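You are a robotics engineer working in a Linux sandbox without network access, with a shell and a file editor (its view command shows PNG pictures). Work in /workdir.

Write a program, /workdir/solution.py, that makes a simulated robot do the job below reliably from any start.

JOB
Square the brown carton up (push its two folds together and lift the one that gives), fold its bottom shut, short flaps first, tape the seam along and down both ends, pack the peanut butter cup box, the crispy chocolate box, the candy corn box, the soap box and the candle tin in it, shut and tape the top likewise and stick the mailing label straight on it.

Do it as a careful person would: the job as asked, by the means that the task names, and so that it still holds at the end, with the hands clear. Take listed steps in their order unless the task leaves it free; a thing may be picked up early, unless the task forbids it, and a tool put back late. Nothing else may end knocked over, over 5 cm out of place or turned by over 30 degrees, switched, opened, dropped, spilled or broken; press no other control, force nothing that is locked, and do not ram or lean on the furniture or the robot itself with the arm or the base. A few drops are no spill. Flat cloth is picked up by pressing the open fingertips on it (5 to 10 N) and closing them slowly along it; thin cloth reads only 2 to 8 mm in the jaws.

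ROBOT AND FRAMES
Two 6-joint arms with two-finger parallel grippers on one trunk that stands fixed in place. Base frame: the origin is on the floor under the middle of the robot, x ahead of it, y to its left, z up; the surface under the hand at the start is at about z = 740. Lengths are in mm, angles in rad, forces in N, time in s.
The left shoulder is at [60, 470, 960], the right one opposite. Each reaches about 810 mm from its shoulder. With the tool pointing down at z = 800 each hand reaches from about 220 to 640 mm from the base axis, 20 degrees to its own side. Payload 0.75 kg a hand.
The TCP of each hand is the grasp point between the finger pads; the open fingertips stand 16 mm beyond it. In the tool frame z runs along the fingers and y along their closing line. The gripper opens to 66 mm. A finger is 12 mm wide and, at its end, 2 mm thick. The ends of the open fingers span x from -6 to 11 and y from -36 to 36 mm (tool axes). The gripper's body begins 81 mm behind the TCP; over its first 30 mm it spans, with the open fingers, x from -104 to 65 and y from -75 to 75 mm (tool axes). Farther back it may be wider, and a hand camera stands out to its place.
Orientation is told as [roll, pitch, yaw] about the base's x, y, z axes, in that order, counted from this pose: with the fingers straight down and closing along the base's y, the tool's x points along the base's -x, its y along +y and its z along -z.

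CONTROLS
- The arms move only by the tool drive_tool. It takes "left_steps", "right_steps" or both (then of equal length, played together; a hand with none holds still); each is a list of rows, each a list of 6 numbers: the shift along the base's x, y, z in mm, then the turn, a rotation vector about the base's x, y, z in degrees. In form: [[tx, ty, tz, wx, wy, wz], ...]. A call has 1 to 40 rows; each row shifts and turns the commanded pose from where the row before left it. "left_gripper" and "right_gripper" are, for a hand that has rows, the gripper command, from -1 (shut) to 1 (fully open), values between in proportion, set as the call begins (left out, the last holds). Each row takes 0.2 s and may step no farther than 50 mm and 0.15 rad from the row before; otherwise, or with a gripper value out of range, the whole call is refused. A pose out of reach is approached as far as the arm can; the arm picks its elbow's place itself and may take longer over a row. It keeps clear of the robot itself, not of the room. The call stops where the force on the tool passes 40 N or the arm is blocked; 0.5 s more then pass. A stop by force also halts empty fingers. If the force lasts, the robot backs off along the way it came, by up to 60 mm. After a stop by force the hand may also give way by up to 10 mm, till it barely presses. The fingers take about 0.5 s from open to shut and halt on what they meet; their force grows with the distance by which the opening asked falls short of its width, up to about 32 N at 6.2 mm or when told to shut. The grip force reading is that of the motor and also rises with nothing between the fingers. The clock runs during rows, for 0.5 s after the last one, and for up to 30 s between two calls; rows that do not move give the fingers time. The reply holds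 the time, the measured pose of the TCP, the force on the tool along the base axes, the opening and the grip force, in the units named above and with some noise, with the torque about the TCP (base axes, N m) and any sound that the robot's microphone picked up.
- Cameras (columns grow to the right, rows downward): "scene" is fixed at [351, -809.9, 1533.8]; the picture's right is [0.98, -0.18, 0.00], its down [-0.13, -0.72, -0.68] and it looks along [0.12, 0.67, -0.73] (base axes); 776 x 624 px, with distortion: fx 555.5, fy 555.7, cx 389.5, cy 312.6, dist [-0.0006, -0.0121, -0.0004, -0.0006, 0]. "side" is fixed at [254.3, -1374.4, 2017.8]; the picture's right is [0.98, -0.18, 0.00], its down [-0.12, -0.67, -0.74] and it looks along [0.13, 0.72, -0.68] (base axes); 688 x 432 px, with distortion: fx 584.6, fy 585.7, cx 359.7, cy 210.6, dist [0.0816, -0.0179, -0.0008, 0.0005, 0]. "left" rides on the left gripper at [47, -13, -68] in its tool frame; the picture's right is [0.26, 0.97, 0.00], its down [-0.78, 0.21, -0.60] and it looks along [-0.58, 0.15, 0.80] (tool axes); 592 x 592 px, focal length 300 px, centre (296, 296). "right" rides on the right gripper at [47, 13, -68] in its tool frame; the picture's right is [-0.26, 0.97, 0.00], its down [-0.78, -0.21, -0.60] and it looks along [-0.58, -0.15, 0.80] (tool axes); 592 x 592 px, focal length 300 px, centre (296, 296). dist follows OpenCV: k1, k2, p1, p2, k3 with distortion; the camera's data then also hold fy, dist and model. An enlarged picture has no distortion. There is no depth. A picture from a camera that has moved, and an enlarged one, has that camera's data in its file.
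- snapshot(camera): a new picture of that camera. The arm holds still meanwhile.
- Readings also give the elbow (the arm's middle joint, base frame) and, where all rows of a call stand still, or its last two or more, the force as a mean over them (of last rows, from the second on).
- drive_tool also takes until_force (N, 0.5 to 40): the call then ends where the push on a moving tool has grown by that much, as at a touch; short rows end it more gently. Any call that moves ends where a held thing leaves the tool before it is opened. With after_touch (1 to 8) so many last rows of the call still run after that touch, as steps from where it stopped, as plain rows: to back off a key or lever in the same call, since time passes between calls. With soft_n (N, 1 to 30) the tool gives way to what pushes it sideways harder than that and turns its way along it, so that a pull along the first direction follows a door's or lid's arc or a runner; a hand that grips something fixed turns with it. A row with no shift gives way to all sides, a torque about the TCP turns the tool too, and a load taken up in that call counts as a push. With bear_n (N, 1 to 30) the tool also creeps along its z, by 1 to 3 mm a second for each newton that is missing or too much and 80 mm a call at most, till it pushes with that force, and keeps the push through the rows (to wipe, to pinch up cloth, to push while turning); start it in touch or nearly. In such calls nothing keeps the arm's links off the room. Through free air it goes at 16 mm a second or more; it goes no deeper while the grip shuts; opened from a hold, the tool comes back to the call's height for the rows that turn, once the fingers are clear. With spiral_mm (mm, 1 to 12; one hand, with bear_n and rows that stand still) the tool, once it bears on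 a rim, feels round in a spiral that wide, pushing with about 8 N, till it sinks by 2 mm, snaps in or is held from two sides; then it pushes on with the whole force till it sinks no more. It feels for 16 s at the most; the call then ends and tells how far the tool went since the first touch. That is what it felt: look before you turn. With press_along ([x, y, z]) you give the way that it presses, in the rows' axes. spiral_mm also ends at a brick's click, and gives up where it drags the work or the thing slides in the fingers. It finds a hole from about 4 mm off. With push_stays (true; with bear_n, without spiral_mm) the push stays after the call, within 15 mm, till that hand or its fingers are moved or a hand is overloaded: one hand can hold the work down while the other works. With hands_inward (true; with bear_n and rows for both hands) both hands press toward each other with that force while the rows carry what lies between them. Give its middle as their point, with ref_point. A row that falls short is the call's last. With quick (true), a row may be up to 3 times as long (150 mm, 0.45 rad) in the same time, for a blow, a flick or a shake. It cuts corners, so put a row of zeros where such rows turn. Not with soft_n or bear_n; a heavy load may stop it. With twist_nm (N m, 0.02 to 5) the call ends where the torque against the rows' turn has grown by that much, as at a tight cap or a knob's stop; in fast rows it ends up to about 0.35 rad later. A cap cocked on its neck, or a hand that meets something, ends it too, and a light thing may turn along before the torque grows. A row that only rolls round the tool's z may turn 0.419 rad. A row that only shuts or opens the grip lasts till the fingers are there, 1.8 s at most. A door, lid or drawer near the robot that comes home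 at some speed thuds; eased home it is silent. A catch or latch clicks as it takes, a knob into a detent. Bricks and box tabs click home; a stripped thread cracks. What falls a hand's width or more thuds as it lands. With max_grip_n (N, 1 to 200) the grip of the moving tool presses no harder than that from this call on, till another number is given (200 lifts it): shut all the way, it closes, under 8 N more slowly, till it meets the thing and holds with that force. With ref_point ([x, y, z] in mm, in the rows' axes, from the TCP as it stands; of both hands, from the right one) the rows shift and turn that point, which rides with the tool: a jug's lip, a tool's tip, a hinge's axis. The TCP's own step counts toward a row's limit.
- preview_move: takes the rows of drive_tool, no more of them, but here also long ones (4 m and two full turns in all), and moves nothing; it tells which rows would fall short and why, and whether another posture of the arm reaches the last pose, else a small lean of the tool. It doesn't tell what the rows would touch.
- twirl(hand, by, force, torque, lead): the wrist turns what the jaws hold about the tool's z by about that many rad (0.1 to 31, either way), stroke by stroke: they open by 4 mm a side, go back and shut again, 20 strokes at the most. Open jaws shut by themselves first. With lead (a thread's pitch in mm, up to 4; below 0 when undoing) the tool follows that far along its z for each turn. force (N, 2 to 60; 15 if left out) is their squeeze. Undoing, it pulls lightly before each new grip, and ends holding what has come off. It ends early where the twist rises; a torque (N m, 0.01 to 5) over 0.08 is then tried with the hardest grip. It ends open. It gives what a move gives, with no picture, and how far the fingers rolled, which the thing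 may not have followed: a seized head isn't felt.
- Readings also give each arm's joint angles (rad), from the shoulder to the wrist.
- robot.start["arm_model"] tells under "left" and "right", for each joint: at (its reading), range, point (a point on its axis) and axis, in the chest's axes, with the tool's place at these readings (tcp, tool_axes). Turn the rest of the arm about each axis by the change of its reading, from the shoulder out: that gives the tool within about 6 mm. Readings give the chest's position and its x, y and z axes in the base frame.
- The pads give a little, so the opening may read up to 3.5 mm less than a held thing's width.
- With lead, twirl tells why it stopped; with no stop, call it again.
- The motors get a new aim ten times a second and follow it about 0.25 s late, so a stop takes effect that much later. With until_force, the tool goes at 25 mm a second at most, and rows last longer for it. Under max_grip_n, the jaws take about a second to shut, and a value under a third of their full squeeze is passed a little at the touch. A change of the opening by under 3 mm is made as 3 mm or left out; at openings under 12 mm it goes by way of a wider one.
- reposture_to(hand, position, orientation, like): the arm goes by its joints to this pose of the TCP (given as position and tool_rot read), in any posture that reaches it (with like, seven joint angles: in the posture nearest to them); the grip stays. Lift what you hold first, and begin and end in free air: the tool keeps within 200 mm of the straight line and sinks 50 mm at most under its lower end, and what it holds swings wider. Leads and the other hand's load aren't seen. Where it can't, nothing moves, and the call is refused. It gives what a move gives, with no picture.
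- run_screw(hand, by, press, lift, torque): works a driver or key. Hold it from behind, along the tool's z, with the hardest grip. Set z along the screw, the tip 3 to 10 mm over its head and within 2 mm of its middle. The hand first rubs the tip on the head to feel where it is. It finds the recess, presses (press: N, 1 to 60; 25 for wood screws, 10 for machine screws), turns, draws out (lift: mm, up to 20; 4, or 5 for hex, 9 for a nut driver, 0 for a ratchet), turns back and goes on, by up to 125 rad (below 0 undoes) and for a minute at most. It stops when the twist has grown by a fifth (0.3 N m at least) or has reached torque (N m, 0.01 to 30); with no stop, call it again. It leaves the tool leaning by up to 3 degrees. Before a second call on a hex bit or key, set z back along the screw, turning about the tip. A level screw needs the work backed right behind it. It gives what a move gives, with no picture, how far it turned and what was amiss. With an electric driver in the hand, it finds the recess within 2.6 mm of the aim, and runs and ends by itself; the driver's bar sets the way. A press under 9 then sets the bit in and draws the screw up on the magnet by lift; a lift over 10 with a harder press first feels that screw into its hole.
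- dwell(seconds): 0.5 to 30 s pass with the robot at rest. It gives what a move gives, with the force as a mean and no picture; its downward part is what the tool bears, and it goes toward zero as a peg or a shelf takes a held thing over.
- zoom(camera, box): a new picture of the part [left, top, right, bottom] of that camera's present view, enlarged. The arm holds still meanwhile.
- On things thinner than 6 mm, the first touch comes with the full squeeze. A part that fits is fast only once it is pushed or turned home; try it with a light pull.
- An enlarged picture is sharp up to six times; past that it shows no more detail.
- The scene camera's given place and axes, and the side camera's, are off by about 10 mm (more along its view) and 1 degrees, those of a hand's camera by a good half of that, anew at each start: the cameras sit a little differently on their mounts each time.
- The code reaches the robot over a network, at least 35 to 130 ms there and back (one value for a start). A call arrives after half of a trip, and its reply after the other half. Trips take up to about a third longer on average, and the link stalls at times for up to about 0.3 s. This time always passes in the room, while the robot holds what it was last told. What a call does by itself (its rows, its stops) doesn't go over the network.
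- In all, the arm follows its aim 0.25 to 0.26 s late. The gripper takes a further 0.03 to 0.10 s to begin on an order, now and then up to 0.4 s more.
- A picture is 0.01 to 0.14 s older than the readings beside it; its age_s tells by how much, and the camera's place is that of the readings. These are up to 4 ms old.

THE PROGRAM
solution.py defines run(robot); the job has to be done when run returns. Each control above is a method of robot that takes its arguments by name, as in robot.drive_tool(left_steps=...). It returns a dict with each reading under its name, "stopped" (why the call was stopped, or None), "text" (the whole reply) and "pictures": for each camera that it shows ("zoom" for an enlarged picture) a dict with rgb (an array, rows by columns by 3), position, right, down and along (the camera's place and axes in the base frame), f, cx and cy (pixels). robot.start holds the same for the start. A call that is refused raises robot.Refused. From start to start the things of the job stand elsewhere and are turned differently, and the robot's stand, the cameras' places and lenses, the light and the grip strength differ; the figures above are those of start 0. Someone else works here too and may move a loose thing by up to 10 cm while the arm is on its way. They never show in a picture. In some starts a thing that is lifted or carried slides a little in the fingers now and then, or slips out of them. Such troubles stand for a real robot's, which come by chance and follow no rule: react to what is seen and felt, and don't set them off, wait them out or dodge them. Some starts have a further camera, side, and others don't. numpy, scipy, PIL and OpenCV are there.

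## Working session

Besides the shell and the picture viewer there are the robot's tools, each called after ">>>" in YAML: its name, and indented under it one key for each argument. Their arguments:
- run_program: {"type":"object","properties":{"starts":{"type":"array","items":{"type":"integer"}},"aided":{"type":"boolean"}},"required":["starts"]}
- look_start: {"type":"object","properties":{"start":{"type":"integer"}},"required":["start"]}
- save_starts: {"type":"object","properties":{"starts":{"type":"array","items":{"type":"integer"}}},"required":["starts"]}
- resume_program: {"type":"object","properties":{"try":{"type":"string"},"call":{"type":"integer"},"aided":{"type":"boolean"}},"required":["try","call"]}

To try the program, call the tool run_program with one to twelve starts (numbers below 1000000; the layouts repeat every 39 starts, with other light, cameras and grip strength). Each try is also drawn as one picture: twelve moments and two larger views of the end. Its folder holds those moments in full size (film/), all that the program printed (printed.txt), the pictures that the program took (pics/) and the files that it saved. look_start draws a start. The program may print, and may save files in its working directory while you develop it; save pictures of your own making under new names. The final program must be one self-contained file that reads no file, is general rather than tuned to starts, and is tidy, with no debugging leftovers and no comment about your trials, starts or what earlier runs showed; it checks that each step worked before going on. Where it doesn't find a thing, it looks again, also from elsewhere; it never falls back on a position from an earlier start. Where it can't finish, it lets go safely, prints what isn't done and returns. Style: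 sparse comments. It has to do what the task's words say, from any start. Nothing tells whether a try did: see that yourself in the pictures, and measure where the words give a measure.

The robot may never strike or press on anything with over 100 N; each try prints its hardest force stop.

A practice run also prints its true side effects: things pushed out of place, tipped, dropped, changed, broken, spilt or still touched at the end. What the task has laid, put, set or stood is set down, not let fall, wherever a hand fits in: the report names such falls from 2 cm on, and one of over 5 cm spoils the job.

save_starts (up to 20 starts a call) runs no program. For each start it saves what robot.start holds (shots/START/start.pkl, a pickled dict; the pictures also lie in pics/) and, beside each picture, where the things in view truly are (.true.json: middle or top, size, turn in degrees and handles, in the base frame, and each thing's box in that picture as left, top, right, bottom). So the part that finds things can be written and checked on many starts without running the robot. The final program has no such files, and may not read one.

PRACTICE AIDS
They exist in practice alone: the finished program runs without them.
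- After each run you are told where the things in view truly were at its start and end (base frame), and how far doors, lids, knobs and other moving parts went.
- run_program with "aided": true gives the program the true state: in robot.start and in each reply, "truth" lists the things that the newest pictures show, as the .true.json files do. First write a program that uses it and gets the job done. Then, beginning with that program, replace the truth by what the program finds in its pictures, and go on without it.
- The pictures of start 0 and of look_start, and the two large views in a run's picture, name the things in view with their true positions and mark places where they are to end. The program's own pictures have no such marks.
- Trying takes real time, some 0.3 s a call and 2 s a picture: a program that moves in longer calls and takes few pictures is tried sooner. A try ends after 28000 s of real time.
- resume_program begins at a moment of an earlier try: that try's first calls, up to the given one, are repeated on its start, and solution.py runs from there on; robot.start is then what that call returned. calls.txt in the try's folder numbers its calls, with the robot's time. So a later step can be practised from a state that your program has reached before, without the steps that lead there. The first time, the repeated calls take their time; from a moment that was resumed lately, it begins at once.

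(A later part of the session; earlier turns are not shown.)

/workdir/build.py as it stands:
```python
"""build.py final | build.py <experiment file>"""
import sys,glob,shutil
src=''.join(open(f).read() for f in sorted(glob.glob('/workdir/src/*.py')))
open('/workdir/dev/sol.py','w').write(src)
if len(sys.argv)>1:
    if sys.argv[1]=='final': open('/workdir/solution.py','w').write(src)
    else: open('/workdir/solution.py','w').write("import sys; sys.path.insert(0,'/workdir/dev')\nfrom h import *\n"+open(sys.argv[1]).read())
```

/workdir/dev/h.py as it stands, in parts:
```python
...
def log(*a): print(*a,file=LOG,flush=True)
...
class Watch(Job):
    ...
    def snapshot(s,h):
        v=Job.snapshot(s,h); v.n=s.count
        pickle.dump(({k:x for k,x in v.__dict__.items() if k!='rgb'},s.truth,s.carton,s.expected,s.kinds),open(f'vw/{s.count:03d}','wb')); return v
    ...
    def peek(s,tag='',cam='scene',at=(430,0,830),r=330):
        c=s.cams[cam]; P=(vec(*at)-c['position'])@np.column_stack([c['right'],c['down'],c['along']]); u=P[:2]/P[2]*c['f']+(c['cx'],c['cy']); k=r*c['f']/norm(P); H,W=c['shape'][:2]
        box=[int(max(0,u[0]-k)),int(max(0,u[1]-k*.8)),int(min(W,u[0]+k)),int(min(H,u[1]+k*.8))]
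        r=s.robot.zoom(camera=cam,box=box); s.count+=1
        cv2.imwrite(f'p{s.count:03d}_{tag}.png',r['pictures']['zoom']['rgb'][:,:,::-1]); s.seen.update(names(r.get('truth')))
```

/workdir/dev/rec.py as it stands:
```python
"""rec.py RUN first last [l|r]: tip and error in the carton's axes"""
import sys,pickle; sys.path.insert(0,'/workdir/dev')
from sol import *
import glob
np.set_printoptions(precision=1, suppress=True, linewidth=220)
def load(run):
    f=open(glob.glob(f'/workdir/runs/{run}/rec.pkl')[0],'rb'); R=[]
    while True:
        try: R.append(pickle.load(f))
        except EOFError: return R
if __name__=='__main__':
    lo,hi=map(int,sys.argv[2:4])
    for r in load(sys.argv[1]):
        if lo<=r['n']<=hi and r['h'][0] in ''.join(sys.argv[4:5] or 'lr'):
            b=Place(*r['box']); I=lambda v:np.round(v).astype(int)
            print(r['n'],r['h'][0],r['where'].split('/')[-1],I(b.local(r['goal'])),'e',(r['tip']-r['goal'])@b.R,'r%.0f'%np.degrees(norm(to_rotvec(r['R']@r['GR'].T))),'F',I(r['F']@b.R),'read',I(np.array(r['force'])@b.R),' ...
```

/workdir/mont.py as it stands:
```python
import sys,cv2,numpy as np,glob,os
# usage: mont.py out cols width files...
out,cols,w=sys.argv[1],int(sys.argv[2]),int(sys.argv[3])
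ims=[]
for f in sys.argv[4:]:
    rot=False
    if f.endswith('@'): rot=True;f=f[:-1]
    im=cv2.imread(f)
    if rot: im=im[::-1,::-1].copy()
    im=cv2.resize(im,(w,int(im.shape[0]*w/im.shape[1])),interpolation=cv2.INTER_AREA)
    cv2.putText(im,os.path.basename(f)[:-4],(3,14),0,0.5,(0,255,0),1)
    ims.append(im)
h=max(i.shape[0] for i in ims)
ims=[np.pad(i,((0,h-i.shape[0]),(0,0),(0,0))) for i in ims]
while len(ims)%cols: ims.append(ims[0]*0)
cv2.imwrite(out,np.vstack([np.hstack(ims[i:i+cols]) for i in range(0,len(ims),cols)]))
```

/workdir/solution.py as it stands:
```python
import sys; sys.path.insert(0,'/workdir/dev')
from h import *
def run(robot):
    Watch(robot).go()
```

```bash
cd /workdir; ./sm 125 | cut -c1-1500; ./py dev/rec.py 125_start238 52 110 l | grep -v "rise\|inspect\|let_go" | head -40
```

```text
=== 201 L6
 weak carton s0.38 grasp 9.6 [3. 0. 0.5] r r r r r r rr r rr r rr r r r S STOP 367 pack/pick stopped in row 5 (left hand): the held thing left the tool PRINT stopped in row 5 (left hand): the held thing left the tool -- pack the candle tin #1 @379 t=731 grasp 13.8 [-2. 0. 5.5] r r r r rr r r rr rr r rSr S END DONE @570 t=1123
=== 202 L7
 grasp 1.8 [0.5 0. 0. ] r r r r r r rr r r r rr r r r S grasp 0.9 [2.5 0. 0.5] r r r r r r rr r r r rr r r r S END DONE @525 t=1081
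=== 203 L8
 grasp 0.3 [2.5 0. 1. ] r r r r r rr r r r r r rr r r r S grasp 9.6 [4. 0. 1.] r r r r r r rr rr rr r rr r r SrS END DONE @511 t=1022
=== 204 L9
 weak carton s0.36 grasp 12.6 [1.5 0. 3.5] PRINT no tape comes off the roll r S -- tape the bottom #1 @189 t=404 grasp 12.3 [3.5 0. 4.5] r r r r r r rr r r r r r rr r r S grasp 12.3 [2. 0. 4.5] r r r r r r rr rr rr r r r r S END DONE @593 t=1212
=== 205 L10
 grasp 12.3 [-0.5 0. 0.5] r r r r r rr rr rr r rr r r r S grasp 9.9 [5. 0. 1.] r r r r r r rr rr rr r rr r r r SrSrS END DONE @518 t=1050
=== 206 L11
 grasp 1.5 [2. 0. 0.] r r r r r r rr r r r rr rr r r r S grasp 1.2 [ 1. 0. -1.] r r r r r r rr r r r r rr r r r SrS END DONE @513 t=1050
=== 207 L12
 grasp -0.3 [ 1.5 0. -0.5] r r r r r r rr r rr r rr r r r S grasp 0.3 [2.5 0. 0.5] r r r r r r rr rr rr r rr r r r S END DONE @523 t=1090
=== 234 L0
 weak carton s0.38 grasp 0.6 [-2.5 0. 3. ] r r r r r r rr rr rr r rr r r r S grasp -0.3 [1. 0. 3.] r r r r r r rr r r r r rr r r r SrSrS END DONE @526 t=1043
=== 235 L1
 grasp 10.8 [3.5 0. 2. ] r r r r r r rr r rr r rr r r S grasp 11.1 [2.5 0. 2. ] r r r r r r rr rr rr r rr r r r SrS END DONE @518 t=1037
=== 236 L2
 weak carton s0.26 weak crispy chocolate box s0.47 PRINT the fold does not give -- square the carton up #1 @90 t=147 PRINT a finger has slipped over its fold -- square the carton up #2 @124 t=194 PRINT the fold does not give -- square the carton up #3 @156 t=242 PRINT a finger has slipped over its fold -- square the carton up #4 @185 t=285 grasp 12.0 [-0.5 0. -3. ] r r r r r r rr r r r rr r r r r r S grasp 3.6 [-1.5 0. -2. ] r r r r rr r r r r r r r r r r S unseen s0.24 PRINT the carton is not to be seen -- press the label down #1 @714 t=1327 unseen s0.24 PRINT the carton is not to be seen unseen s0.24 unseen s0.25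 unseen s0.24 unseen s0.25 unseen s0.25 unseen s0.25 END ['press the label down'] @820 t=1607
=== 237 L3
 weak carton s0.32 grasp 0.3 [ 3. 0. -2.] r r r r r r rr r r r rr rr r r r S grasp 10.8 [2.5 0. 0. ] r r r r r r rr rr r r r r r r r r SrS END DONE @539 t=1084
=== 238 L4
 weak carton s0.36 STOP 62 square_up/push_folds stopped in row 5 (left hand): the force on the tool passed its limit at 47 N PRINT stopped in row 5 (left hand): the force on the tool passed its limit at 47 N -- square the carton up #1 @74 t=122 STOP 96 square_up/push_folds stopped in row 3 (left hand): the force on the tool passed its limit at 42 N PRINT stopped in row 3 (left hand): the force on the tool passed its limit at 42 N -- square the carton up #2 @108 t=165 grasp 12.0 [ 2. 0. -0.5] r r r r r r rr r r r r r r r r S grasp 10.2 [ 3. 0. -2.5] r r r r r rr r r r rr r r r SrS END DONE @596 t=1123
53 l approach [  0 216 850] e [-1.4  0.3 -2.1] r0 F [0 0 0] read [ 3 -1 -2] o0 
54 l approach [  0 216 755] e [-1.4 -0.2 -0.3] r1 F [0 0 0] read [-1  1  1] o0 
57 l push_folds [  0 213 741] e [ 0.4 -0.9 -0.2] r0 F [0 0 0] read [-4  5  7] o0 
61 l push_folds [  0 207 741] e [ 0.4  4.5 -0.5] r1 F [ 0 -4 -1] read [-8 20 21] o0 
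62 l push_folds [  0 207 741] e [ 0.3  4.6 -0.4] r0 F [  0 -13  -4] read [-2  3  5] o0 
75 l seek [ 77 319 941] e [-0.9  0.2 -0.9] r0 F [0 0 0] read [0 0 2] o66 
77 l pick [ 77 319 941] e [-0.6  0.8 -1.5] r1 F [0 0 0] read [0 1 1] o66 
78 l pick [110 277 860] e [ 0.8  2.1 -0.4] r0 F [0 0 0] read [-2  2  1] o66 
79 l pick [110 277 800] e [-1.3  2.5 -1.5] r1 F [0 0 0] read [0 0 2] o66 
80 l pick [110 277 800] e [ 1.5 -0.8  0.8] r0 F [0 0 0] read [-3  2  0] o66 
82 l pick [110 277 758] e [-0.8  0.   0.4] r0 F [0 0 0] read [2 1 3] o66 
83 l pick [110 277 758] e [-0.8 -0.1 -0.4] r0 F [0 0 0] read [1 0 4] o51 
84 l pick [110 277 813] e [ 0.9 -1.  -1.5] r1 F [0 0 0] read [ 1  0 -3] o51 
85 l put_down [109 275 770] e [-1.4 -0.3 -0.5] r0 F [0 0 0] read [1 1 0] o51 
86 l put_down [109 275 757] e [-1.4 -0.3  0.6] r0 F [0 0 0] read [-1  0  6] o51 
87 l put_down [109 275 757] e [-1.6 -0.2 -0.1] r0 F [0 0 0] read [1 0 1] o66 
88 l put_down [109 275 828] e [ 2.5 -2.5 -0.2] r0 F [0 0 0] read [ 0 -1 -3] o66 
90 l approach [  0 216 850] e [-1.2  1.5 -2.3] r1 F [0 0 0] read [ 2 -2 -2] o0 
91 l approach [  0 216 755] e [-0.5  0.1  0.3] r0 F [0 0 0] read [-1  2  2] o0 
92 l push_folds [  0 213 741] e [1.  0.5 0. ] r0 F [0 0 0] read [-3  4  7] o0 
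95 l push_folds [  0 207 741] e [1.4 5.9 0.1] r1 F [ 0 -4 -1] read [-9 23 24] o0 
96 l push_folds [  0 207 741] e [2.  3.2 1.9] r1 F [  0 -13  -4] read [-2  0  0] o0 
109 l seek [ 78 318 941] e [-3.1  0.8 -0.7] r0 F [0 0 0] read [1 0 1] o66 
```

```bash
cd /workdir && cat > exp/r5.py <<'E'
from h import *
def run(robot):
    s=Watch(robot,'125_start238',27); s.count=61
    s.peek('a',at=(300,290,800),r=200)
    if 'side' in s.cams: s.peek('b',cam='side',at=(300,290,800),r=200)
    r=robot.snapshot(camera='right'); cv2.imwrite('p_right.png',r['pictures']['right']['rgb'][:,:,::-1])
    r=robot.snapshot(camera='left'); cv2.imwrite('p_left.png',r['pictures']['left']['rgb'][:,:,::-1])
    log(robot.start['text'][:900])
E
python3 build.py exp/r5.py; cut -c1-200 runs/125_start236/log.txt | grep -v "heard\|PRINT" | head -90; ./py dev/rec.py 125_start238 120 145 l | grep -v "rise\|inspect\|let_go\|pick\|put_down" | head -20
```

```text
-- find the things @0 t=0
  weak carton s0.26
  weak crispy chocolate box s0.47
  [27] flat [425.1 -83.3 -11.2] d[ 1.8 -2.8] 0 sl4  s0.34
-- square the carton up @27 t=55
  [39] flat [350.3 -58.8   0.3] d[ 6.5 -2.4] -1 sl4  s0.33
  [51] flat [346.4 -58.5   0.6] d[ 2.5 -2. ] -1 sl4  s0.30
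  [80] let_go | l [342.8 163.8 742.7] e[-1.1  0.6 -6.3] F[ 3.2 -2.9 -3.8] o0.0 | r [ 345.2 -245.3  766.9] e[-3.3  1.4 -0.2] F[ 3.6  2.2 -2. ] o66.0
  [90] flat [344.6 -81.    3.3] d[ -2.1 -22.4] 3 sl4  s0.32
-- square the carton up #1 @90 t=147
  [102] flat [400.8 -78.4  -1. ] d[-5.3 -1.4] 1 sl4  s0.33
  [114] let_go | l [404.8 143.8 745.3] e[-0.   0.5 -3.7] F[ 4.3 -2.8 -3. ] o0.0 | r [ 398.6 -268.5  769.5] e[ 1.1 -2.   0.9] F[ 2.5  1.  -3.7] o66.0
  [124] flat [399.6 -87.4  -0.2] d[-1.  -9.1] 1 sl4  s0.33
-- square the carton up #2 @124 t=194
  [136] flat [402.8 -84.8  -2.8] d[-3.3 -3.2] 0 sl4  s0.33
  [146] let_go | l [412.  138.  745.6] e[-1.7  1.4 -3.4] F[ 2.8 -3.  -3.1] o0.0 | r [ 392.9 -273.5  763.9] e[-0.7 -0.7 -1.7] F[ 3.4  0.4 -3.4] o66.0
  [156] flat [ 387.8 -117.4    2.7] d[-13.4 -33.3] 6 sl4  s0.35
-- square the carton up #3 @156 t=242
  [167] flat [396.2 -90.9  -4.1] d[ 0.3 -2.4] 1 sl2  s0.33
  [175] let_go | l [410.1 130.8 745.9] e[-2.1  0.5 -3.1] F[ 4.  -3.  -3.5] o0.0 | r [ 381.9 -278.3  764.6] e[-0.8  0.5  0.5] F[ 3.3  1.3 -2.4] o66.0
  [185] flat [ 394.  -104.3   -2.7] d[ -1.2 -13.6] 1 sl2  s0.35
-- square the carton up #4 @185 t=285
  [197] flat [407.7 -92.5  -4. ] d[ 1.  -5.3] 0 sl4  s0.32
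  [207] flat [404.7 -87.8  -2.8] d[-1.9 -3.3] 1 sl2  s0.31
  [227] tube [ 432.7 -124.1   -1.2] d[-4.6  0.1] 2 sl92  s0.39
-- stand it bottom up @227 t=365
  [242] bott [378.6   2.1   1.1] d[-6.4  2.1] 1 sl88  s0.33
-- fold the bottom's short flaps @242 t=400
  [253] bott [378.    0.9   1.9] d[-0.6 -1.2] 1 sl90 sL92 sR92 s0.33
-- fold the bottom's long flaps @253 t=439
  [265] bott [379.6  -4.1   5.8] d[ 1.4 -5. ] 4 sl90 lL54 lR54 s0.39
-- tape the bottom @265 t=472
  [277] bott [387.1 -30.3  59.3] d[-5.  -1.1] 0 sl88  s0.32
  grasp 12.0 [-0.5  0.  -3. ]
  [357] bott [388.1 -36.2  61.2] d[-4.6 -3.8] 2 sl88 lL74 lR74 s0.29
  bare 0
-- lay the carton on its side @360 t=660
  [371] bott [386.9  -7.2   5.7] d[ 1.9 -7.2] 6 sl88  s0.29
  [386] on i [421.3   4.4  -0.6] d[-3.7 -6.6] -1 sl92  s0.29*
-- stand it upright @386 t=724
  [398] upri [361.5   6.9   2.1] d[-1.8 -4. ] -1 sl92  s0.36
-- pack the peanut butter cup box @398 t=760
  [425] peanut bu moved[-11.2   1.4] -0 s0.72 
  [429] upri [361.2  15.8   2.1] d[-0.   8.9] 0 sl92  s0.35
-- pack the crispy chocolate box @429 t=801
-- pack the candy corn box @459 t=840
  [479] candy cor moved[-7. -0.] 0 s0.78 
-- pack the soap box @483 t=872
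-- pack the candle tin @513 t=910
  [515] candle ti moved[-1.4 -6.7] 0 s0.96 
-- fold the top's short flaps @538 t=942
  [549] upri [356.2  13.8   0. ] d[-3.8 -2. ] -1 sl92 sL56 sR93 s0.43
-- fold the top's long flaps @549 t=979
  [567] upri [354.9  11.3   0.7] d[-1.3 -2.5] 1 sl92 lL52 lR52 s0.46
-- tape the top @567 t=1030
  [577] upri [398.5 -25.   56.5] d[-1.7 -5. ] -2 sl92  s0.36
  [579] tape gun moved[  5.1 -15.4] -2 s0.85 
  grasp 3.6 [-1.5  0.  -2. ]
  [658] upri [397.9 -16.1  55.5] d[7.1 5.4] -1 sl92 lL78 lR86 s0.26
  bare 0
-- lay the label on it @661 t=1217
  hold [-6.  -6.4  0. ] [ 0.  -0.  -1.5]
-- press the label down @694 t=1279
  unseen s0.24
  [704] let_go | l [ 402.   156.3 1042.6] e[-1.1  0.4 -2. ] F[-3.2  2.5 -2.3] o66.0 | r [ 397.9 -189.1 1044. ] e[ 0.4 -0.8 -0.5] F[-2.9 -1.9 -2.3] o66.0
  [714] upri [396.1 -20.2  54.9] d[-4.3 -0.9] -1 sl92  s0.25
-- press the label down #1 @714 t=1327
  unseen s0.24
  [724] let_go | l [ 402.7  152.8 1044.8] e[0.3 1.  0.3] F[-3.5  2.1 -1.7] o66.0 | r [ 395.1 -192.2 1043.5] e[-0.2  0.1 -1. ] F[-2.  -2.3 -1.5] o66.0
  unseen s0.24
  [740] let_go | l [ 400.8  152.8 1044. ] e[-1.6  1.  -0.5] F[-3.5  2.4 -2.3] o66.0 | r [ 394.2 -192.8 1043.9] e[-1.2 -0.5 -0.6] F[-3.  -1.8 -1.9] o66.0
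  unseen s0.25
  [756] let_go | l [ 403.   152.6 1045. ] e[0.7 0.8 0.4] F[-2.8  2.4 -2.3] o66.0 | r [ 395.2 -191.6 1043.6] e[-0.2  0.7 -0.9] F[-3.6 -1.6 -1.5] o66.0
  unseen s0.24
  [772] let_go | l [ 402.   151.9 1043.7] e[-0.4  0.1 -0.8] F[-3.8  2.2 -2.3] o66.0 | r [ 394.6 -194.  1043. ] e[-0.8 -1.7 -1.5] F[-2.8 -1.7 -2.1] o66.0
  unseen s0.25
  [788] let_go | l [ 401.5  152.3 1044.5] e[-0.9  0.4 -0. ] F[-3.7  2.7 -1.2] o66.0 | r [ 395.6 -193.1 1043.1] e[ 0.2 -0.8 -1.4] F[-3.1 -1.  -1.6] o66.0
  unseen s0.25
  [804] let_go | l [ 401.5  151.9 1045.6] e[-0.9  0.1  1.1] F[-4.   1.6 -2.4] o66.0 | r [ 394.4 -192.9 1044.8] e[-1.  -0.6  0.3] F[-3.6 -1.7 -1.7] o66.0
  unseen s0.25
END ['press the label down'] @820 t=1607
124 l approach [  0 216 850] e [-0.4  0.8 -0.5] r1 F [0 0 0] read [ 3 -2 -1] o0 
125 l approach [  0 216 755] e [-1.7 -0.5 -0.3] r0 F [0 0 0] read [-2  2  0] o0 
126 l push_folds [  0 213 741] e [ 0.3  0.4 -0.6] r0 F [0 0 0] read [-5  7 11] o0 
130 l push_folds [  0 207 741] e [ 0.7  5.7 -0.5] r1 F [ 0 -4 -1] read [-10  24  24] o0 
131 l push_folds [  0 207 741] e [ 2.5  3.  -0.7] r1 F [  0 -14  -4] read [-6 28 18] o0 
132 l lift_fold [  0 208 742] e [ 4.5 -1.4 -0.5] r1 F [  0 -10  -2] read [ 2 13 -1] o0 
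133 l square_up [  0 208 744] e [ 3.2 -2.9 -1.9] r1 F [ 0 -9  0] read [ 1 10 -5] o0 
134 l square_up [  0 208 744] e [ 3.2 -3.1 -0.6] r0 F [ 0 -9  0] read [ 1 10 -5] o0 
135 l square_up [ 75  83 750] e [-4.6 -2.1 -0.3] r1 F [ 0 -4  0] read [0 1 1] o0 
136 l square_up [ 75 233 940] e [ 0.1 -1.6 -0.3] r0 F [0 0 0] read [ 1  0 -3] o0 
144 l approach [-139  121  942] e [-0.1 -0.8 -0.1] r0 F [0 0 0] read [1 4 0] o66 
145 l approach [-139  122  880] e [-0.1 -0.2 -0.1] r0 F [0 0 0] read [-1  0  1] o66 
```

>>> resume_program:
  try: "125_start238"
  call: 61

```text
start 238: the program ran to its end; ended at 107 s after 4 calls; force stops 0; side effects: parcel is still touched; parcel back is still touched; picture: runs/126_start238/film.png
truly, at the start (base frame, mm): brown carton middle [389.0, 125.0, 742.0], turned -90.0 degrees; peanut butter cup box middle [398.0, 327.0, 760.0], turned 178.0 degrees; brown carton inside top [344.0, 125.0, 828.0], turned -90.0 degrees; crispy chocolate box middle [400.0, 420.0, 759.0], turned -180.0 degrees; candy corn box middle [533.0, 323.0, 761.0], turned 175.0 degrees; soap box middle [530.0, 416.0, 761.0], turned 178.0 degrees; candle tin middle [622.0, 375.0, 764.0], turned 88.0 degrees; mailing label middle [414.0, -419.0, 821.0], turned -90.0 degrees; brown carton back bottom flap middle [295.0, -45.0, 752.0], turned to 0.0 degrees (shut 90.0, open 0.0); brown carton right bottom flap middle [299.0, -80.0, 745.0], turned to -0.0 degrees (shut 90.0, open 0.0); brown carton back wall middle [389.0, -45.0, 752.0], turned to 178.0 degrees (shut 90.0, open 0.0); treat board middle [494.0, 369.0, 743.0], turned 88.0 degrees; brown carton front bottom flap middle [295.0, 125.0, 742.0], turned to 0.0 degrees (shut 90.0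, open 0.0); brown carton right wall middle [389.0, -80.0, 745.0], turned to 2.0 degrees (shut 90.0, open 0.0); brown carton left bottom flap middle [299.0, 160.0, 749.0], turned to 0.0 degrees (shut 90.0, open 0.0); brown carton left wall middle [389.0, 160.0, 749.0], turned to 2.0 degrees (shut 90.0, open 0.0)
truly, at the end (base frame, mm): brown carton middle [323.0, 128.0, 742.0], turned -79.0 degrees; peanut butter cup box middle [395.0, 331.0, 760.0], turned 158.0 degrees; brown carton inside top [279.0, 120.0, 829.0], turned -79.0 degrees; crispy chocolate box middle [400.0, 420.0, 759.0], turned -180.0 degrees; candy corn box middle [533.0, 323.0, 761.0], turned 175.0 degrees; soap box middle [530.0, 416.0, 761.0], turned 178.0 degrees; candle tin middle [622.0, 375.0, 764.0], turned 88.0 degrees; mailing label middle [414.0, -419.0, 821.0], turned -90.0 degrees; brown carton back wall middle [354.0, -39.0, 752.0], turned to 178.0 degrees (shut 90.0, open 0.0); brown carton left wall middle [316.0, 163.0, 749.0], turned to 2.0 degrees (shut 90.0, open 0.0); brown carton right top flap middle [449.0, -56.0, 745.0], turned to -0.0 degrees (shut 90.0, open 0.0); brown carton right bottom flap middle [272.0, -90.0, 745.0], turned to 0.0 degrees (shut 90.0, open 0.0); brown carton left top flap middle [404.0, 179.0, 749.0], turned to 0.0 degrees (shut 90.0, open 0.0); brown carton back top flap middle [446.0, -21.0, 752.0], turned to 0.0 degrees (shut 90.0, open 0.0); brown carton left bottom flap middle [228.0, 146.0, 749.0], turned to 0.0 degrees (shut 90.0, open 0.0); brown carton back bottom flap middle [262.0, -56.0, 752.0], turned to 0.0 degrees (shut 90.0, open 0.0)
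truly, parts that move: brown carton back bottom flap turns from 90 (shut) to 0 (open) degrees: 0 at the start, 0 to 0 on the way, 0 at the end; brown carton right bottom flap turns from 90 (shut) to 0 (open) degrees: -0 at the start, -0 to -0 on the way, 0 at the end; brown carton back wall turns from 90 (shut) to 0 (open) degrees: 178 at the start, 178 to 178 on the way, 178 at the end; brown carton front bottom flap turns from 90 (shut) to 0 (open) degrees: 0 at the start, 0 to 0.1 on the way, 0.1 at the end; brown carton right wall turns from 90 (shut) to 0 (open) degrees: 2 at the start, 2 to 2 on the way, 2 at the end; brown carton left bottom flap turns from 90 (shut) to 0 (open) degrees: 0 at the start, 0 to 0 on the way, 0 at the end; brown carton left wall turns from 90 (shut) to 0 (open) degrees: 2 at the start, 2 to 2 on the way, 2 at the end; brown carton left top flap turns from 90 (shut) to 0 (open) degrees: 0 at the start, 0 to 0 on the way, 0 at the end
```

```bash
cd /workdir && cd runs/126_start238 && ls . film; cat log.txt | cut -c1-200; cd ../..; python3 mont.py v/a.png 2 700 runs/126_start238/p0*.png runs/126_start238/p_*.png $(ls runs/126_start238/film/* | tail -1)
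```

```text
.:
calls.txt
film
film.png
log.txt
p062_a.png
p063_b.png
p_left.png
p_right.png
pics
printed.txt
solution.py
st
vw

film:
00_0s.png
01_6s.png
02_12s.png
03_53s.png
04_62s.png
05_69s.png
06_75s.png
07_80s.png
08_85s.png
09_99s.png
10_105s.png
11_107s.png
time: 106.8
left_position: [301.6, 267.0, 753.7]
left_tool_rot: [-0.501, -0.016, 0.257]
left_force: [-11.3, 19.4, 22.0]
left_ft_torque: [-0.13, 0.17, -0.1]
left_opening: 0.0
left_grip_force: 3.9
left_joint angles: [0.478, 0.368, 0.0, 2.51, 1.827, 0.367, -1.051]
left_elbow: [204.8, 395.0, 1219.1]
right_position: [373.3, -128.9, 771.4]
right_tool_rot: [0.143, 0.021, 0.205]
right_force: [-3.9, -7.0, 1.9]
right_ft_torque: [-0.04, -0.11, -0.06]
right_opening: 66.0
right_grip_force: 0.1
right_joint angles: [0.771, 0.632, 0.0, 1.658, 0.183, 0.801, 0.443]
right_elbow: [221.1, -312.9, 1167.0]
left joints allow a turn about the tool's z of: [1.92, -2.443]
right joints allow a turn about the tool's z of: [2.618, -3.491]
chest position: [-0.4, -0.1, 959.9]
chest axes: [[1.0, 0.0, 0.0004], [0.0, 1.0, -0.0001], [-0.0004, 0.0001, 1.0]]
```

View /workdir/v/a.png

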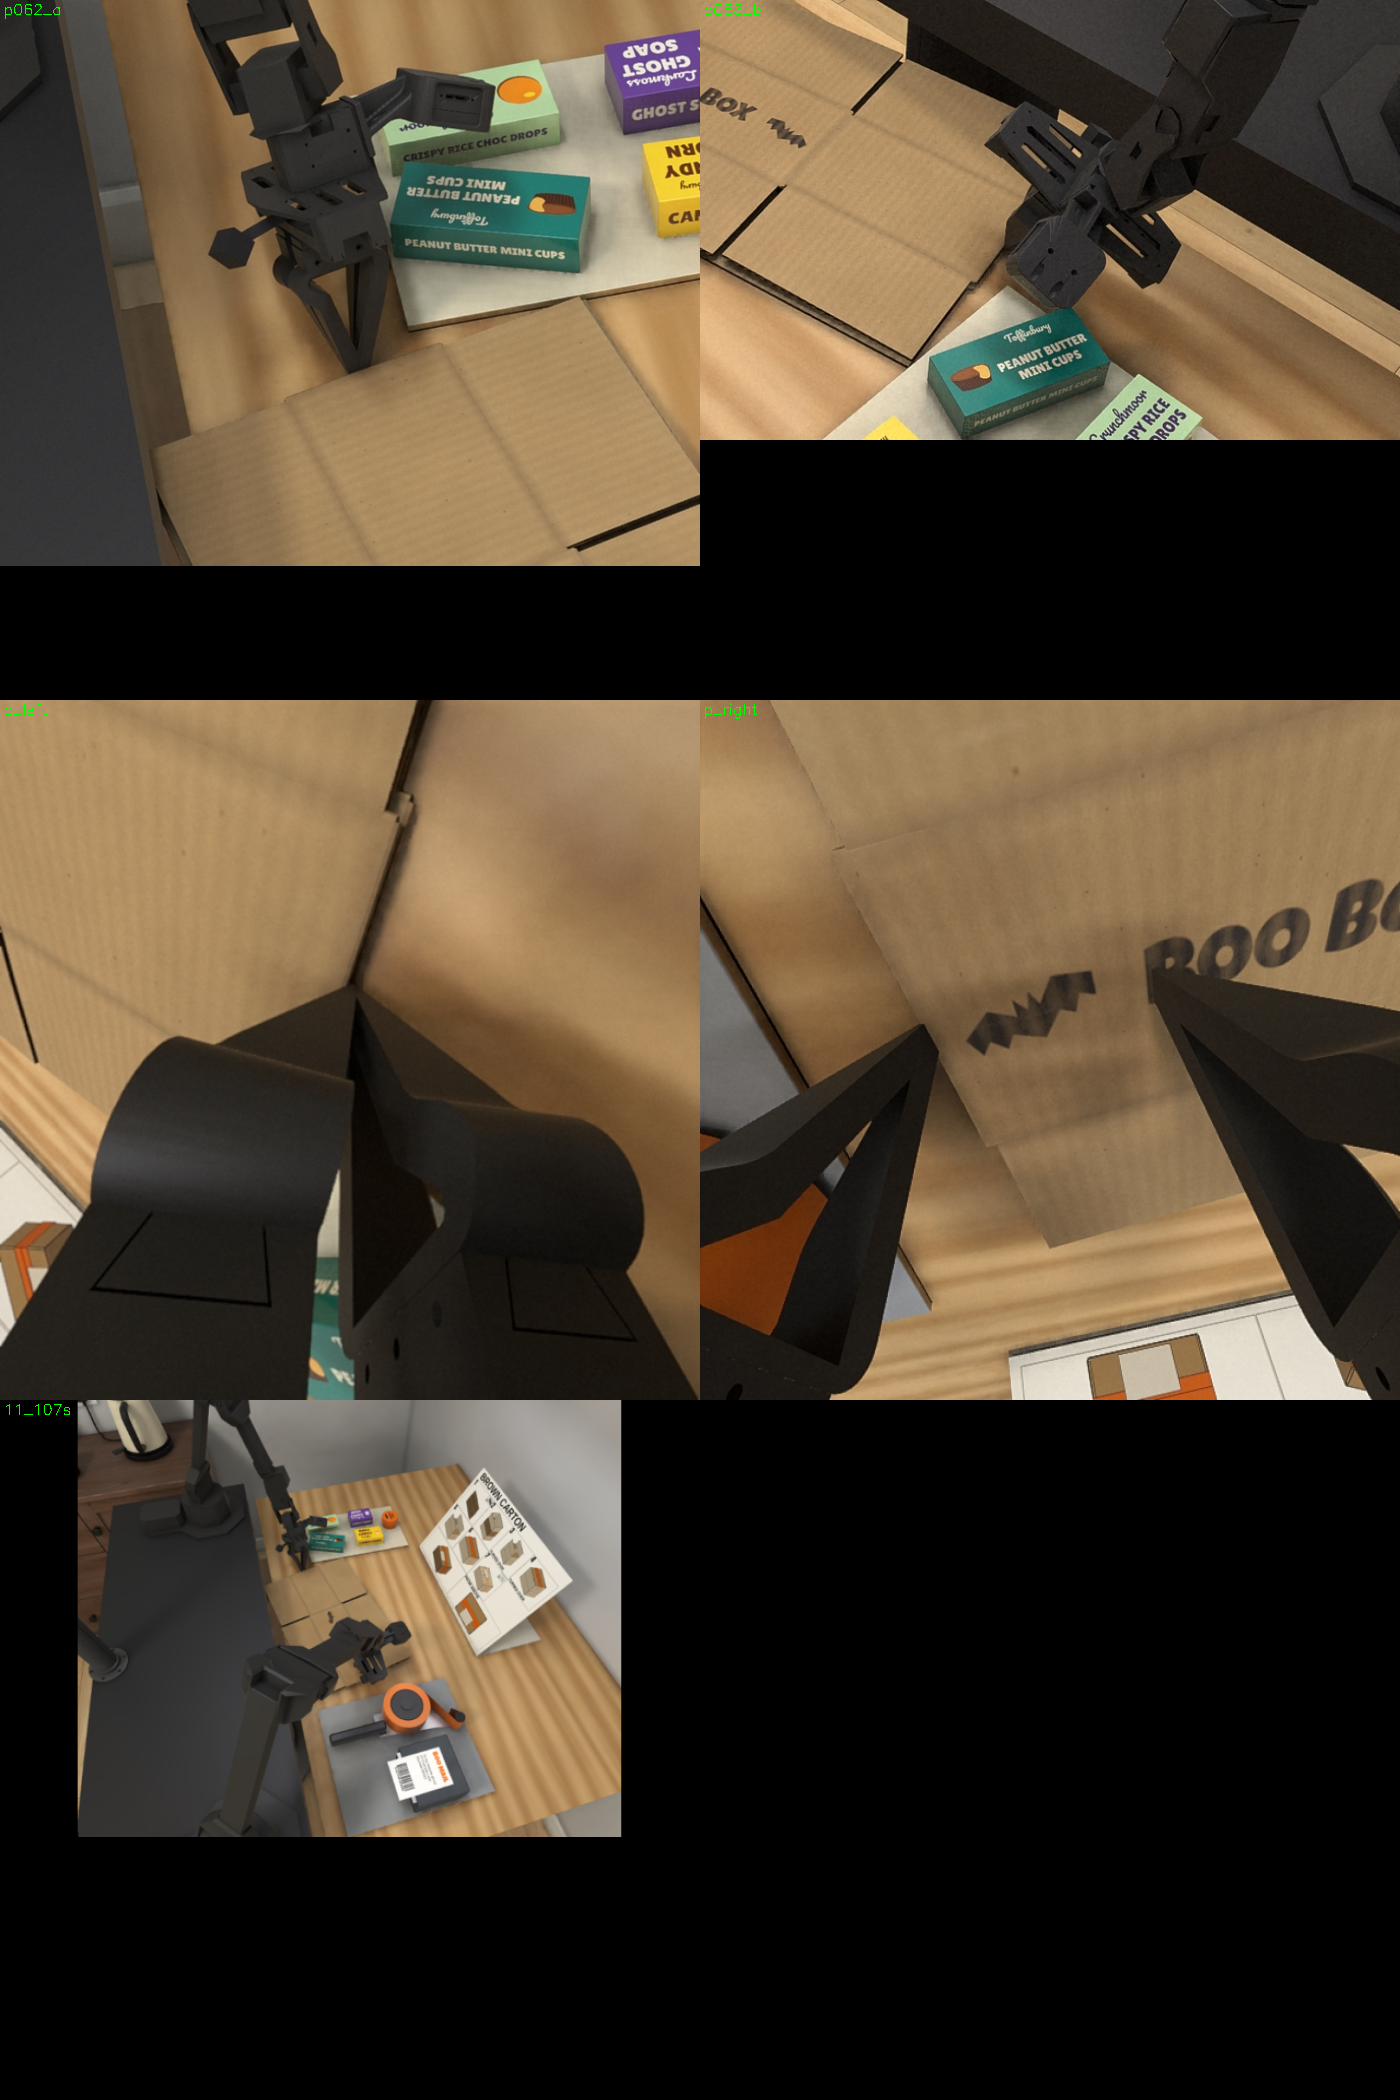

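```bash
cd /workdir && cat src/c2_vision.py; cat dev/pv.py
```

```text
# ---------------------------------------------------------------- cameras

# Logarithms of red to green, blue to green and brightness, each less that of the table.
PALETTE = {'wood': (0, 0, 0), 'grey': (-0.18, 0.27, 0), 'white': (-0.2, 0.33, 0.55), 'dark': (-0.19, 0.37, -0.9),
           'orange': (0.44, -0.42, -0.3), 'teal': (-0.9, 0.26, -0.55), 'green': (-0.31, 0.11, 0.21),
           'yellow': (-0.01, -1.03, -0.17), 'purple': (-0.04, 0.72, -0.3)}
TINT_SPREAD = (0.15, 0.2, 0.42)
FINGERTIP = vec([-1, 33, 15.1], [9, 33, 15.1], [9, 34.5, 15.1], [-1, 34.5, 15.1])


def tints(rgb):
    r, g, b = np.moveaxis(np.log(np.float32(rgb) + 10), -1, 0)
    return np.stack([r - g, b - g, (r + g + b) / 3], -1)


def sample(image, at):
    """The image's values at these pixels; zero outside it."""
    return cv2.remap(image, np.float32(at.real), np.float32(at.imag), cv2.INTER_LINEAR)


class View:
    """A picture of a hand's camera, with the joint angles at which it was taken. Pixels are complex numbers."""

    def __init__(self, arm, picture):
        self.hand, self.rgb, self.opening = arm.hand, picture['rgb'], arm.opening
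        self.f, self.middle = picture['f'], complex(picture['cx'] - 0.5, picture['cy'] - 0.5)
        axes = Rotation.from_matrix(np.column_stack([picture[k] for k in ('right', 'down', 'along')])).as_matrix()
        tool = placed(vec(*picture['position']), axes @ MOUNT_AXES[self.hand].T, point=MOUNT_AT[self.hand])
        self.angles = inverse(self.hand, tool, arm.angles)
        self.adjust(arm.true)

    def adjust(self, true):
        self.tool = true.forward(self.angles + true.offsets)
        self.eye = self.tool @ true.mount

    def within(self, frame):
        """The same picture, with the camera's pose told in another frame."""
        view = copy.copy(self)
        view.eye = frame.reverse @ self.eye
        return view

    def pixels(self, x, y, z):
        return (x + 1j * y) / np.maximum(z, 1) * self.f + self.middle

    def project(self, points):
        return self.pixels(*np.moveaxis((points - self.eye.p) @ self.eye.R, -1, 0))

    def rays(self, pixels):
        """Directions in the camera's own axes."""
        d = (pixels - self.middle) / self.f
        return np.column_stack([d.real, d.imag, np.ones(len(d))]) / np.hypot(abs(d), 1)[:, None]

    def prepare(self, fingers, wood):
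        """Works out the picture's lines at five scales, as harmonics of their direction, and its colours."""
        self.free = 1 - np.float32(cv2.dilate(fingers, np.ones((9, 9)))) * (self.opening > 60)
        self.tints, self.likenesses = tints(cv2.pyrDown(self.rgb)) - wood, {}
        smooth = cv2.GaussianBlur(np.log(np.float32(self.rgb) + 16), (0, 0), 1)
        slopes = (((cv2.Sobel(smooth, -1, 1, 0) + 1j * cv2.Sobel(smooth, -1, 0, 1)) / 8) ** 2).mean(2)
        strength, across = np.sqrt(abs(slopes)), np.exp(0.5j * np.angle(slopes))
        grid = np.add.outer(1j * np.arange(slopes.shape[0]), np.arange(slopes.shape[1]))
        crest = (strength >= sample(strength, grid + across)) & (strength > sample(strength, grid - across))
        floor = 0.004 + np.minimum(cv2.GaussianBlur(strength, (0, 0), 9), 0.03)
        weight = crest * self.free * np.clip((strength - floor) / 0.016, 0, 1)
        lines = np.complex64(np.dstack([-weight * across ** 2, weight * across ** 4])).view(np.float32)
        self.lines = [2.5 * cv2.GaussianBlur(lines, (0, 0), 1)]
        for _ in range(4):
            self.lines.append(2 * cv2.pyrDown(self.lines[-1]))
        return self

    def line_at(self, at, way, level=0):
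        """Near 1 where a line runs that way through the pixel."""
        turn, lines = (way + 1e-9) / (way + 1e-9).conj(), sample(self.lines[level], at / 2 ** level).view(np.complex64)
        return np.clip((lines[..., 0] / turn + lines[..., 1] / turn ** 2).real / 2, -0.2, 1)

    def colour_at(self, at, colour):
        """Near 1 where the pixel is more like that colour than like the others."""
        if not self.likenesses:
            odds = {name: np.exp(-(((self.tints - tint) / TINT_SPREAD) ** 2).sum(2) / (1 + 2 * norm(tint[:2]) ** 2))
                    for name, tint in PALETTE.items()}
            total = sum(odds.values()) + 0.002
            self.likenesses.update({name: np.float32(self.free[::2, ::2] * odd / total) for name, odd in odds.items()})
        return sample(self.likenesses[colour], at / 2)


def fingers_in(views):
    """Where the open fingers are in the pictures of one hand: they stay dark in nearly all of them."""
    bright = np.sort([view.rgb.max(2) for view in views], axis=0)[-2]
    return cv2.medianBlur(np.uint8(bright < 0.45 * np.percentile(bright, 75)), 5)


def wood_in(views, fingers):
    """The colour of the table's middle, as one hand's camera shows it."""
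    points = np.stack(np.meshgrid(np.arange(380, 620, 8), np.arange(-200, 200, 8), TABLE), -1).reshape(1, -1, 3)
    found = [sample(view.rgb, view.project(points))[sample(1 - fingers, view.project(points)) > 0] for view in views]
    return np.median(tints(np.concatenate(found)), axis=0)


def match_misfit(views, fingers):
    """A function that gives, in pixels, how far the views disagree on the points that they have in common."""
    sift, found, rows = cv2.SIFT_create(1200, contrastThreshold=0.02), [], []
    for view in views:
        mask = 1 - cv2.dilate(fingers[view.hand], np.ones((11, 11)))
        points, looks = sift.detectAndCompute(cv2.cvtColor(view.rgb, cv2.COLOR_RGB2GRAY), mask)
        found.append((view.rays(np.array([complex(*point.pt) for point in points])), looks))
    for (i, (rays_a, a)), (j, (rays_b, b)) in itertools.combinations(enumerate(found), 2):
        rows += [np.r_[i, j, rays_a[best.queryIdx], rays_b[best.trainIdx]]
                 for best, second in cv2.BFMatcher().knnMatch(a, b, k=2) if best.distance < 0.7 * second.distance]
    rows = np.array(rows)
    i, j = rows[:, :2].astype(int).T

    def misfit():
        C, R = np.array([view.eye.p for view in views]), np.array([view.eye.R for view in views])
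        a, b = np.einsum('nij,nj->ni', R[i], rows[:, 2:5]), np.einsum('nij,nj->ni', R[j], rows[:, 5:])
        normal_a, normal_b = np.cross(C[j] - C[i], a), np.cross(C[j] - C[i], b)
        return views[0].f * (normal_a * b).sum(1) / np.sqrt((normal_a ** 2 + normal_b ** 2).sum(1))
    return misfit


def fingertip_misfit(view, fingers, side):
    """A function that gives, in pixels, how far a fingertip's outline lies from where it is expected."""
    def corners(back=ZERO):
        return view.project(view.tool.p + ((FINGERTIP + back) * (1, side, 1)) @ view.tool.R.T)
    way = corners().mean() - corners(vec(-4, 7, -36)).mean()
    ways = way / abs(way) * np.exp(1j * np.radians([-45, -15, 15, 45]))
    dark = np.argwhere(fingers) @ (1j, 1)
    extent = (dark[abs(dark - corners().mean()) < 75, None] / ways).real.max(0)
    return lambda: (corners()[:, None] / ways).real.max(0) - extent


def outline_misfit(view, model, place):
    """A function that gives, in pixels, how far the thing's edges lie from the picture's lines when it is shifted."""
    edges = model.seen_edges(place.local(view.eye.p))[::2]
    if not len(edges):
        return lambda shift: []
    at, ahead = view.project(place.world(edges)).T
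    across, offsets = 1j * (ahead - at) / (abs(ahead - at) + 1e-9), np.arange(-4, 4.1, 0.25)
    strength = view.line_at(at[:, None] + across[:, None] * offsets, (ahead - at)[:, None])
    best = (strength * np.exp(-offsets ** 2 / 24)).argmax(1)
    keep = (strength[np.arange(len(best)), best] > 0.55) & (abs(offsets[best]) < 4)
    points, at, across = edges[keep, 0], (at + across * offsets[best])[keep], across[keep]
    return lambda shift: ((view.project(Place(*(place.values + shift)).world(points)) - at) / across).real


def calibrated(views, fingers, start, things=()):
    """Calibrations that make the views agree with each other, with the fingertips and with the (model, place) given."""
    matched = match_misfit(views, fingers)
    tips = [fingertip_misfit(next(view for view in views if view.hand == h), fingers[h], side)
            for h in HANDS for side in (1, -1)]

    def adjust(x):
        true = {h: Calibration(h, errors) for h, errors in zip(HANDS, np.split(x[:36], 2))}
        for view in views:
            view.adjust(true[view.hand])
        return true, x[36:].reshape(-1, 3)

    def misfit(x):
        shifts = adjust(x)[1] - before
        return np.concatenate([matched()] + [outline(shifts[k]) for k, outline in outlines])

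    x = np.r_[start['left'].errors, start['right'].errors, np.zeros(3 * len(things))]
    for scale in (2, 1.5, 1, 0.7, 0.5, 0.5) if things else (20, 12, 6, 3, 1.5, 1, 0.7, 0.5):
        before = adjust(x)[1]
        outlines = [(k, outline_misfit(view, model, Place(*(place.values + before[k]))))
                    for k, (model, place) in enumerate(things) for view in views]
        weight = 0.5 / scale / (1 + (misfit(x) / scale) ** 2)
        x = least_squares(lambda x: np.r_[misfit(x) * weight, x[:36], x[36:] / 100, np.ravel([tip() for tip in tips])],
                          x, max_nfev=4).x
    true = adjust(x)[0]
    if (abs(matched()) < 1).sum() < 200:
        raise Trouble('the pictures of the hands do not agree')
    return true
"""pv.py RUN cols width call... : montage of the hand pictures of these calls -> v/a.png ; load(run,call) gives a View"""
import sys,os,pickle,glob,subprocess; sys.path.insert(0,'/workdir/dev')
def files(run):
    d=f'/workdir/runs/{run}'
    P=sorted(p for p in os.listdir(d+'/pics') if p.endswith(('left.png','right.png')) and not p.startswith('000'))
    V=sorted(int(v) for v in os.listdir(d+'/vw'))
    return {v:f'{d}/pics/{p}' for v,p in zip(V,P)}
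def load(run,call):
    import sol,cv2
    st,truth,carton,expected,kinds=pickle.load(open(f'/workdir/runs/{run}/vw/{call:03d}','rb'))
    v=sol.View.__new__(sol.View); v.__dict__.update(st); v.rgb=cv2.imread(files(run)[call])[:,:,::-1].copy()
    v.truth,v.carton,v.expected,v.kinds=truth,carton,expected,kinds
    return v
def state(run,call=None):
    S=sorted(int(s) for s in os.listdir(f'/workdir/runs/{run}/st'))
    n=max(s for s in S if call is None or s<=call or s==S[min(1,len(S)-1)])
    return pickle.load(open(f'/workdir/runs/{run}/st/{n}','rb'))
def prepared(run,*calls):
    s=state(run,max(calls)); return [(v:=load(run,c)).prepare(s['fingers'][v.hand],s['wood'][v.hand]) for c in calls]
if __name__=='__main__':
    F=files(sys.argv[1])
    if len(sys.argv)<3: print(list(F))
    else: subprocess.run(['python3','/workdir/mont.py','/workdir/v/a.png',sys.argv[2],sys.argv[3]]+[F[int(c)] for c in sys.argv[4:]])
```

```bash
cd /workdir && cat src/e2_finding.py; ls runs/125_start236/vw | tr '\n' ' '
```

```text
# ---------------------------------------------------------------- finding things

Carton = collections.namedtuple('Carton', 'place shape slant angles')
SHAPES = ['flat', 'tube', 'bottom up', 'on its side', 'upright']


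def flap_angles(short, long):
    return {flap: short if flap[0] == 'short' else long for flap in FLAPS}


def found(views, model, guess, reach, turn, name, least=0.36):
    place = search(views, model, guess, reach, turn)
    if min(support(views, part, place) for part in [model, *model.parts]) < least:
        raise Trouble(f'the {name} is not to be seen')
    return place


def things_in(views):
    """The model and the place of each thing on the table."""
    things = {}

    def find(name, hands, model, guess, reach, turn, least=0.36):
        shown = [view for view in views if view.hand in hands]
        things[name] = model, found(shown, model, guess, reach, turn, name, least)
        return things[name][1]
    find('carton', HANDS, carton_model('flat', 2, flap_angles(0, 0)), Place(480, 0, 0), 220, 42, 0.26)
    treats = [find(treat.name, ['left'], treat_model(treat, BOARD), Place(520, 400, 0), 330, treat_turn(treat))
              for treat in TREATS]
    middle = Place(*np.mean([place.c[:2] for place in treats], 0), 0)
    find('treat board', ['left'], board_model(TREAT_BOARD), middle, 100, 90, 0.3)
    gun = find('tape gun', ['right'], gun_model(), Place(620, -380, 0), 260, 50)
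    find('label', ['right'], label_model(), Place(500, -450, 0), 260, 50)
    find('tool board', ['right'], board_model(TOOL_BOARD), gun.moved(-140), 100, 20, 0.3)
    return things


def table_edge_in(views, flat):
    def fit(x):
        model, places = table_edge_model(x, flat), np.array([(x, 0, yaw) for yaw in steps(-6, 6, 0.4)])
        merits = merit(views, model, places, 2)
        return merits.max(), model, Place(*places[merits.argmax()])
    _, model, place = max(map(fit, steps(PLATFORM_EDGE, 380, 2)), key=lambda result: result[0])
    if support(views, model, place) < 0.3:
        raise Trouble("the table's edge is not to be seen")
    return place


def fitted_carton(views, guess, reach, turn, kinds):
    """The carton near the guess that fits best, and the share of it that the pictures bear out."""
    place, shape, slant, angles = guess.place, guess.shape, guess.slant, dict(guess.angles)
    place = search(views, carton_model(shape, slant, angles), place, reach, turn)
    slants = {'flat': [2, 4, 6], 'tube': slant + np.arange(-10, 11, 2.5)}.get(shape, [88, 90, 92])
    for blur, step in ((2.5, 3), (1, 1.5)):
        for flap in [flap for flap in FLAPS if flap[0] in kinds]:
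            angles[flap] = best_value(views, lambda angle: carton_model(shape, slant, {**angles, flap: angle}), place,
                                      steps(-3, 102, step), blur)
        models = {s: carton_model(shape, s, angles) for s in slants}
        fits = {s: search(views, model, place, 12, 3) for s, model in models.items()}
        slant = max(fits, key=lambda s: merit(views, models[s], fits[s].values, 1)[0])
        place = fits[slant]
    return Carton(place, shape, slant, angles), support(views, models[slant], place)


def carton_in(views, expected, before, kinds):
    """The carton as expected, else in another shape that it can have come to; kinds are the flaps to measure."""
    carton, share = fitted_carton(views, expected, 50, 16, kinds)
    if share < 0.3:
        others = [expected, before]
        if before.shape in ('flat', 'tube'):
            others += [Carton(expected.place, 'tube' if slant > 8 else 'flat', slant, flap_angles(0, 0))
                       for slant in (4, 18, 36, 54, 72)]
        carton, share = max((fitted_carton(views, other, 150, 45, kinds * (other.shape in RIM)) for other in others),
                            key=lambda fit: fit[1])
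    return carton if share > 0.25 else None


def grasp_in(views, tool):
    def grasp(turn, x, z):
        return Grasp(0.6 * turn, vec(x, 0, z))
    values, share = best_pose(views, held_gun_model(), lambda *values: grasp(*values).gun(tool), vec(14, 5, 4))
    if share < 0.3:
        raise Trouble('the tape gun does not sit in the hand as it should')
    return grasp(*values)


def hold_in(views, tool):
    """The tool's pose in the axes of the label that it holds."""
    def label(x, y, turn, droop=0):
        bent = placed(vec(-30, 0, 0), rot(Y, 0.8 * droop), point=-30 * X)
        return tool @ ON_LABEL.reverse @ Pose(vec(x, y, 0), rot(Z, turn)) @ bent
    values, share = best_pose(views, stuck_label_model(0), label, vec(6, 5, 0, 14))
    if share < 0.35:
        raise Trouble('the label is not in the hand')
    return label(*values[:3]).reverse @ tool


def bare_spots(views, box, top):
    """How many spots along the seam and down its two ends show no tape."""
    spots = [(Z, t, top) for t in range(-110, 111, 20)]
    spots += [(s * Y, s * (HALF_T + SKIN), top - drop) for s in (1, -1) for drop in (12, 30, 48)]

    def redness(view, outward, t, z):
        points = box.world(vec([[-10, t, z], [0, t, z], [10, t, z]]))
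        facing = unit(view.eye.p - points[0, 1]) @ box.R @ outward > 0.25
        return facing * np.median(sample(view.tints, view.project(points) / 2)[..., 0])
    return sum(max(redness(view, *spot) for view in views) < 0.24 for spot in spots)
004 005 007 008 010 011 013 014 016 017 019 020 022 023 026 027 038 039 050 051 053 057 089 090 101 102 123 124 135 136 155 156 166 167 184 185 196 197 206 207 226 227 241 242 252 253 264 265 276 277 279 282 291 292 356 357 359 360 370 371 382 383 385 386 397 398 400 404 406 409 424 428 429 431 436 438 454 458 459 461 465 478 482 483 485 489 492 508 512 513 515 519 533 537 538 548 549 566 567 576 577 579 582 591 592 657 658 660 661 663 678 679 697 698 700 701 703 704 713 714 717 718 720 721 723 724 733 734 736 737 739 740 749 750 752 753 755 756 765 766 768 769 771 772 781 782 784 785 787 788 797 798 800 801 803 804 813 814 816 817 819 820 
```

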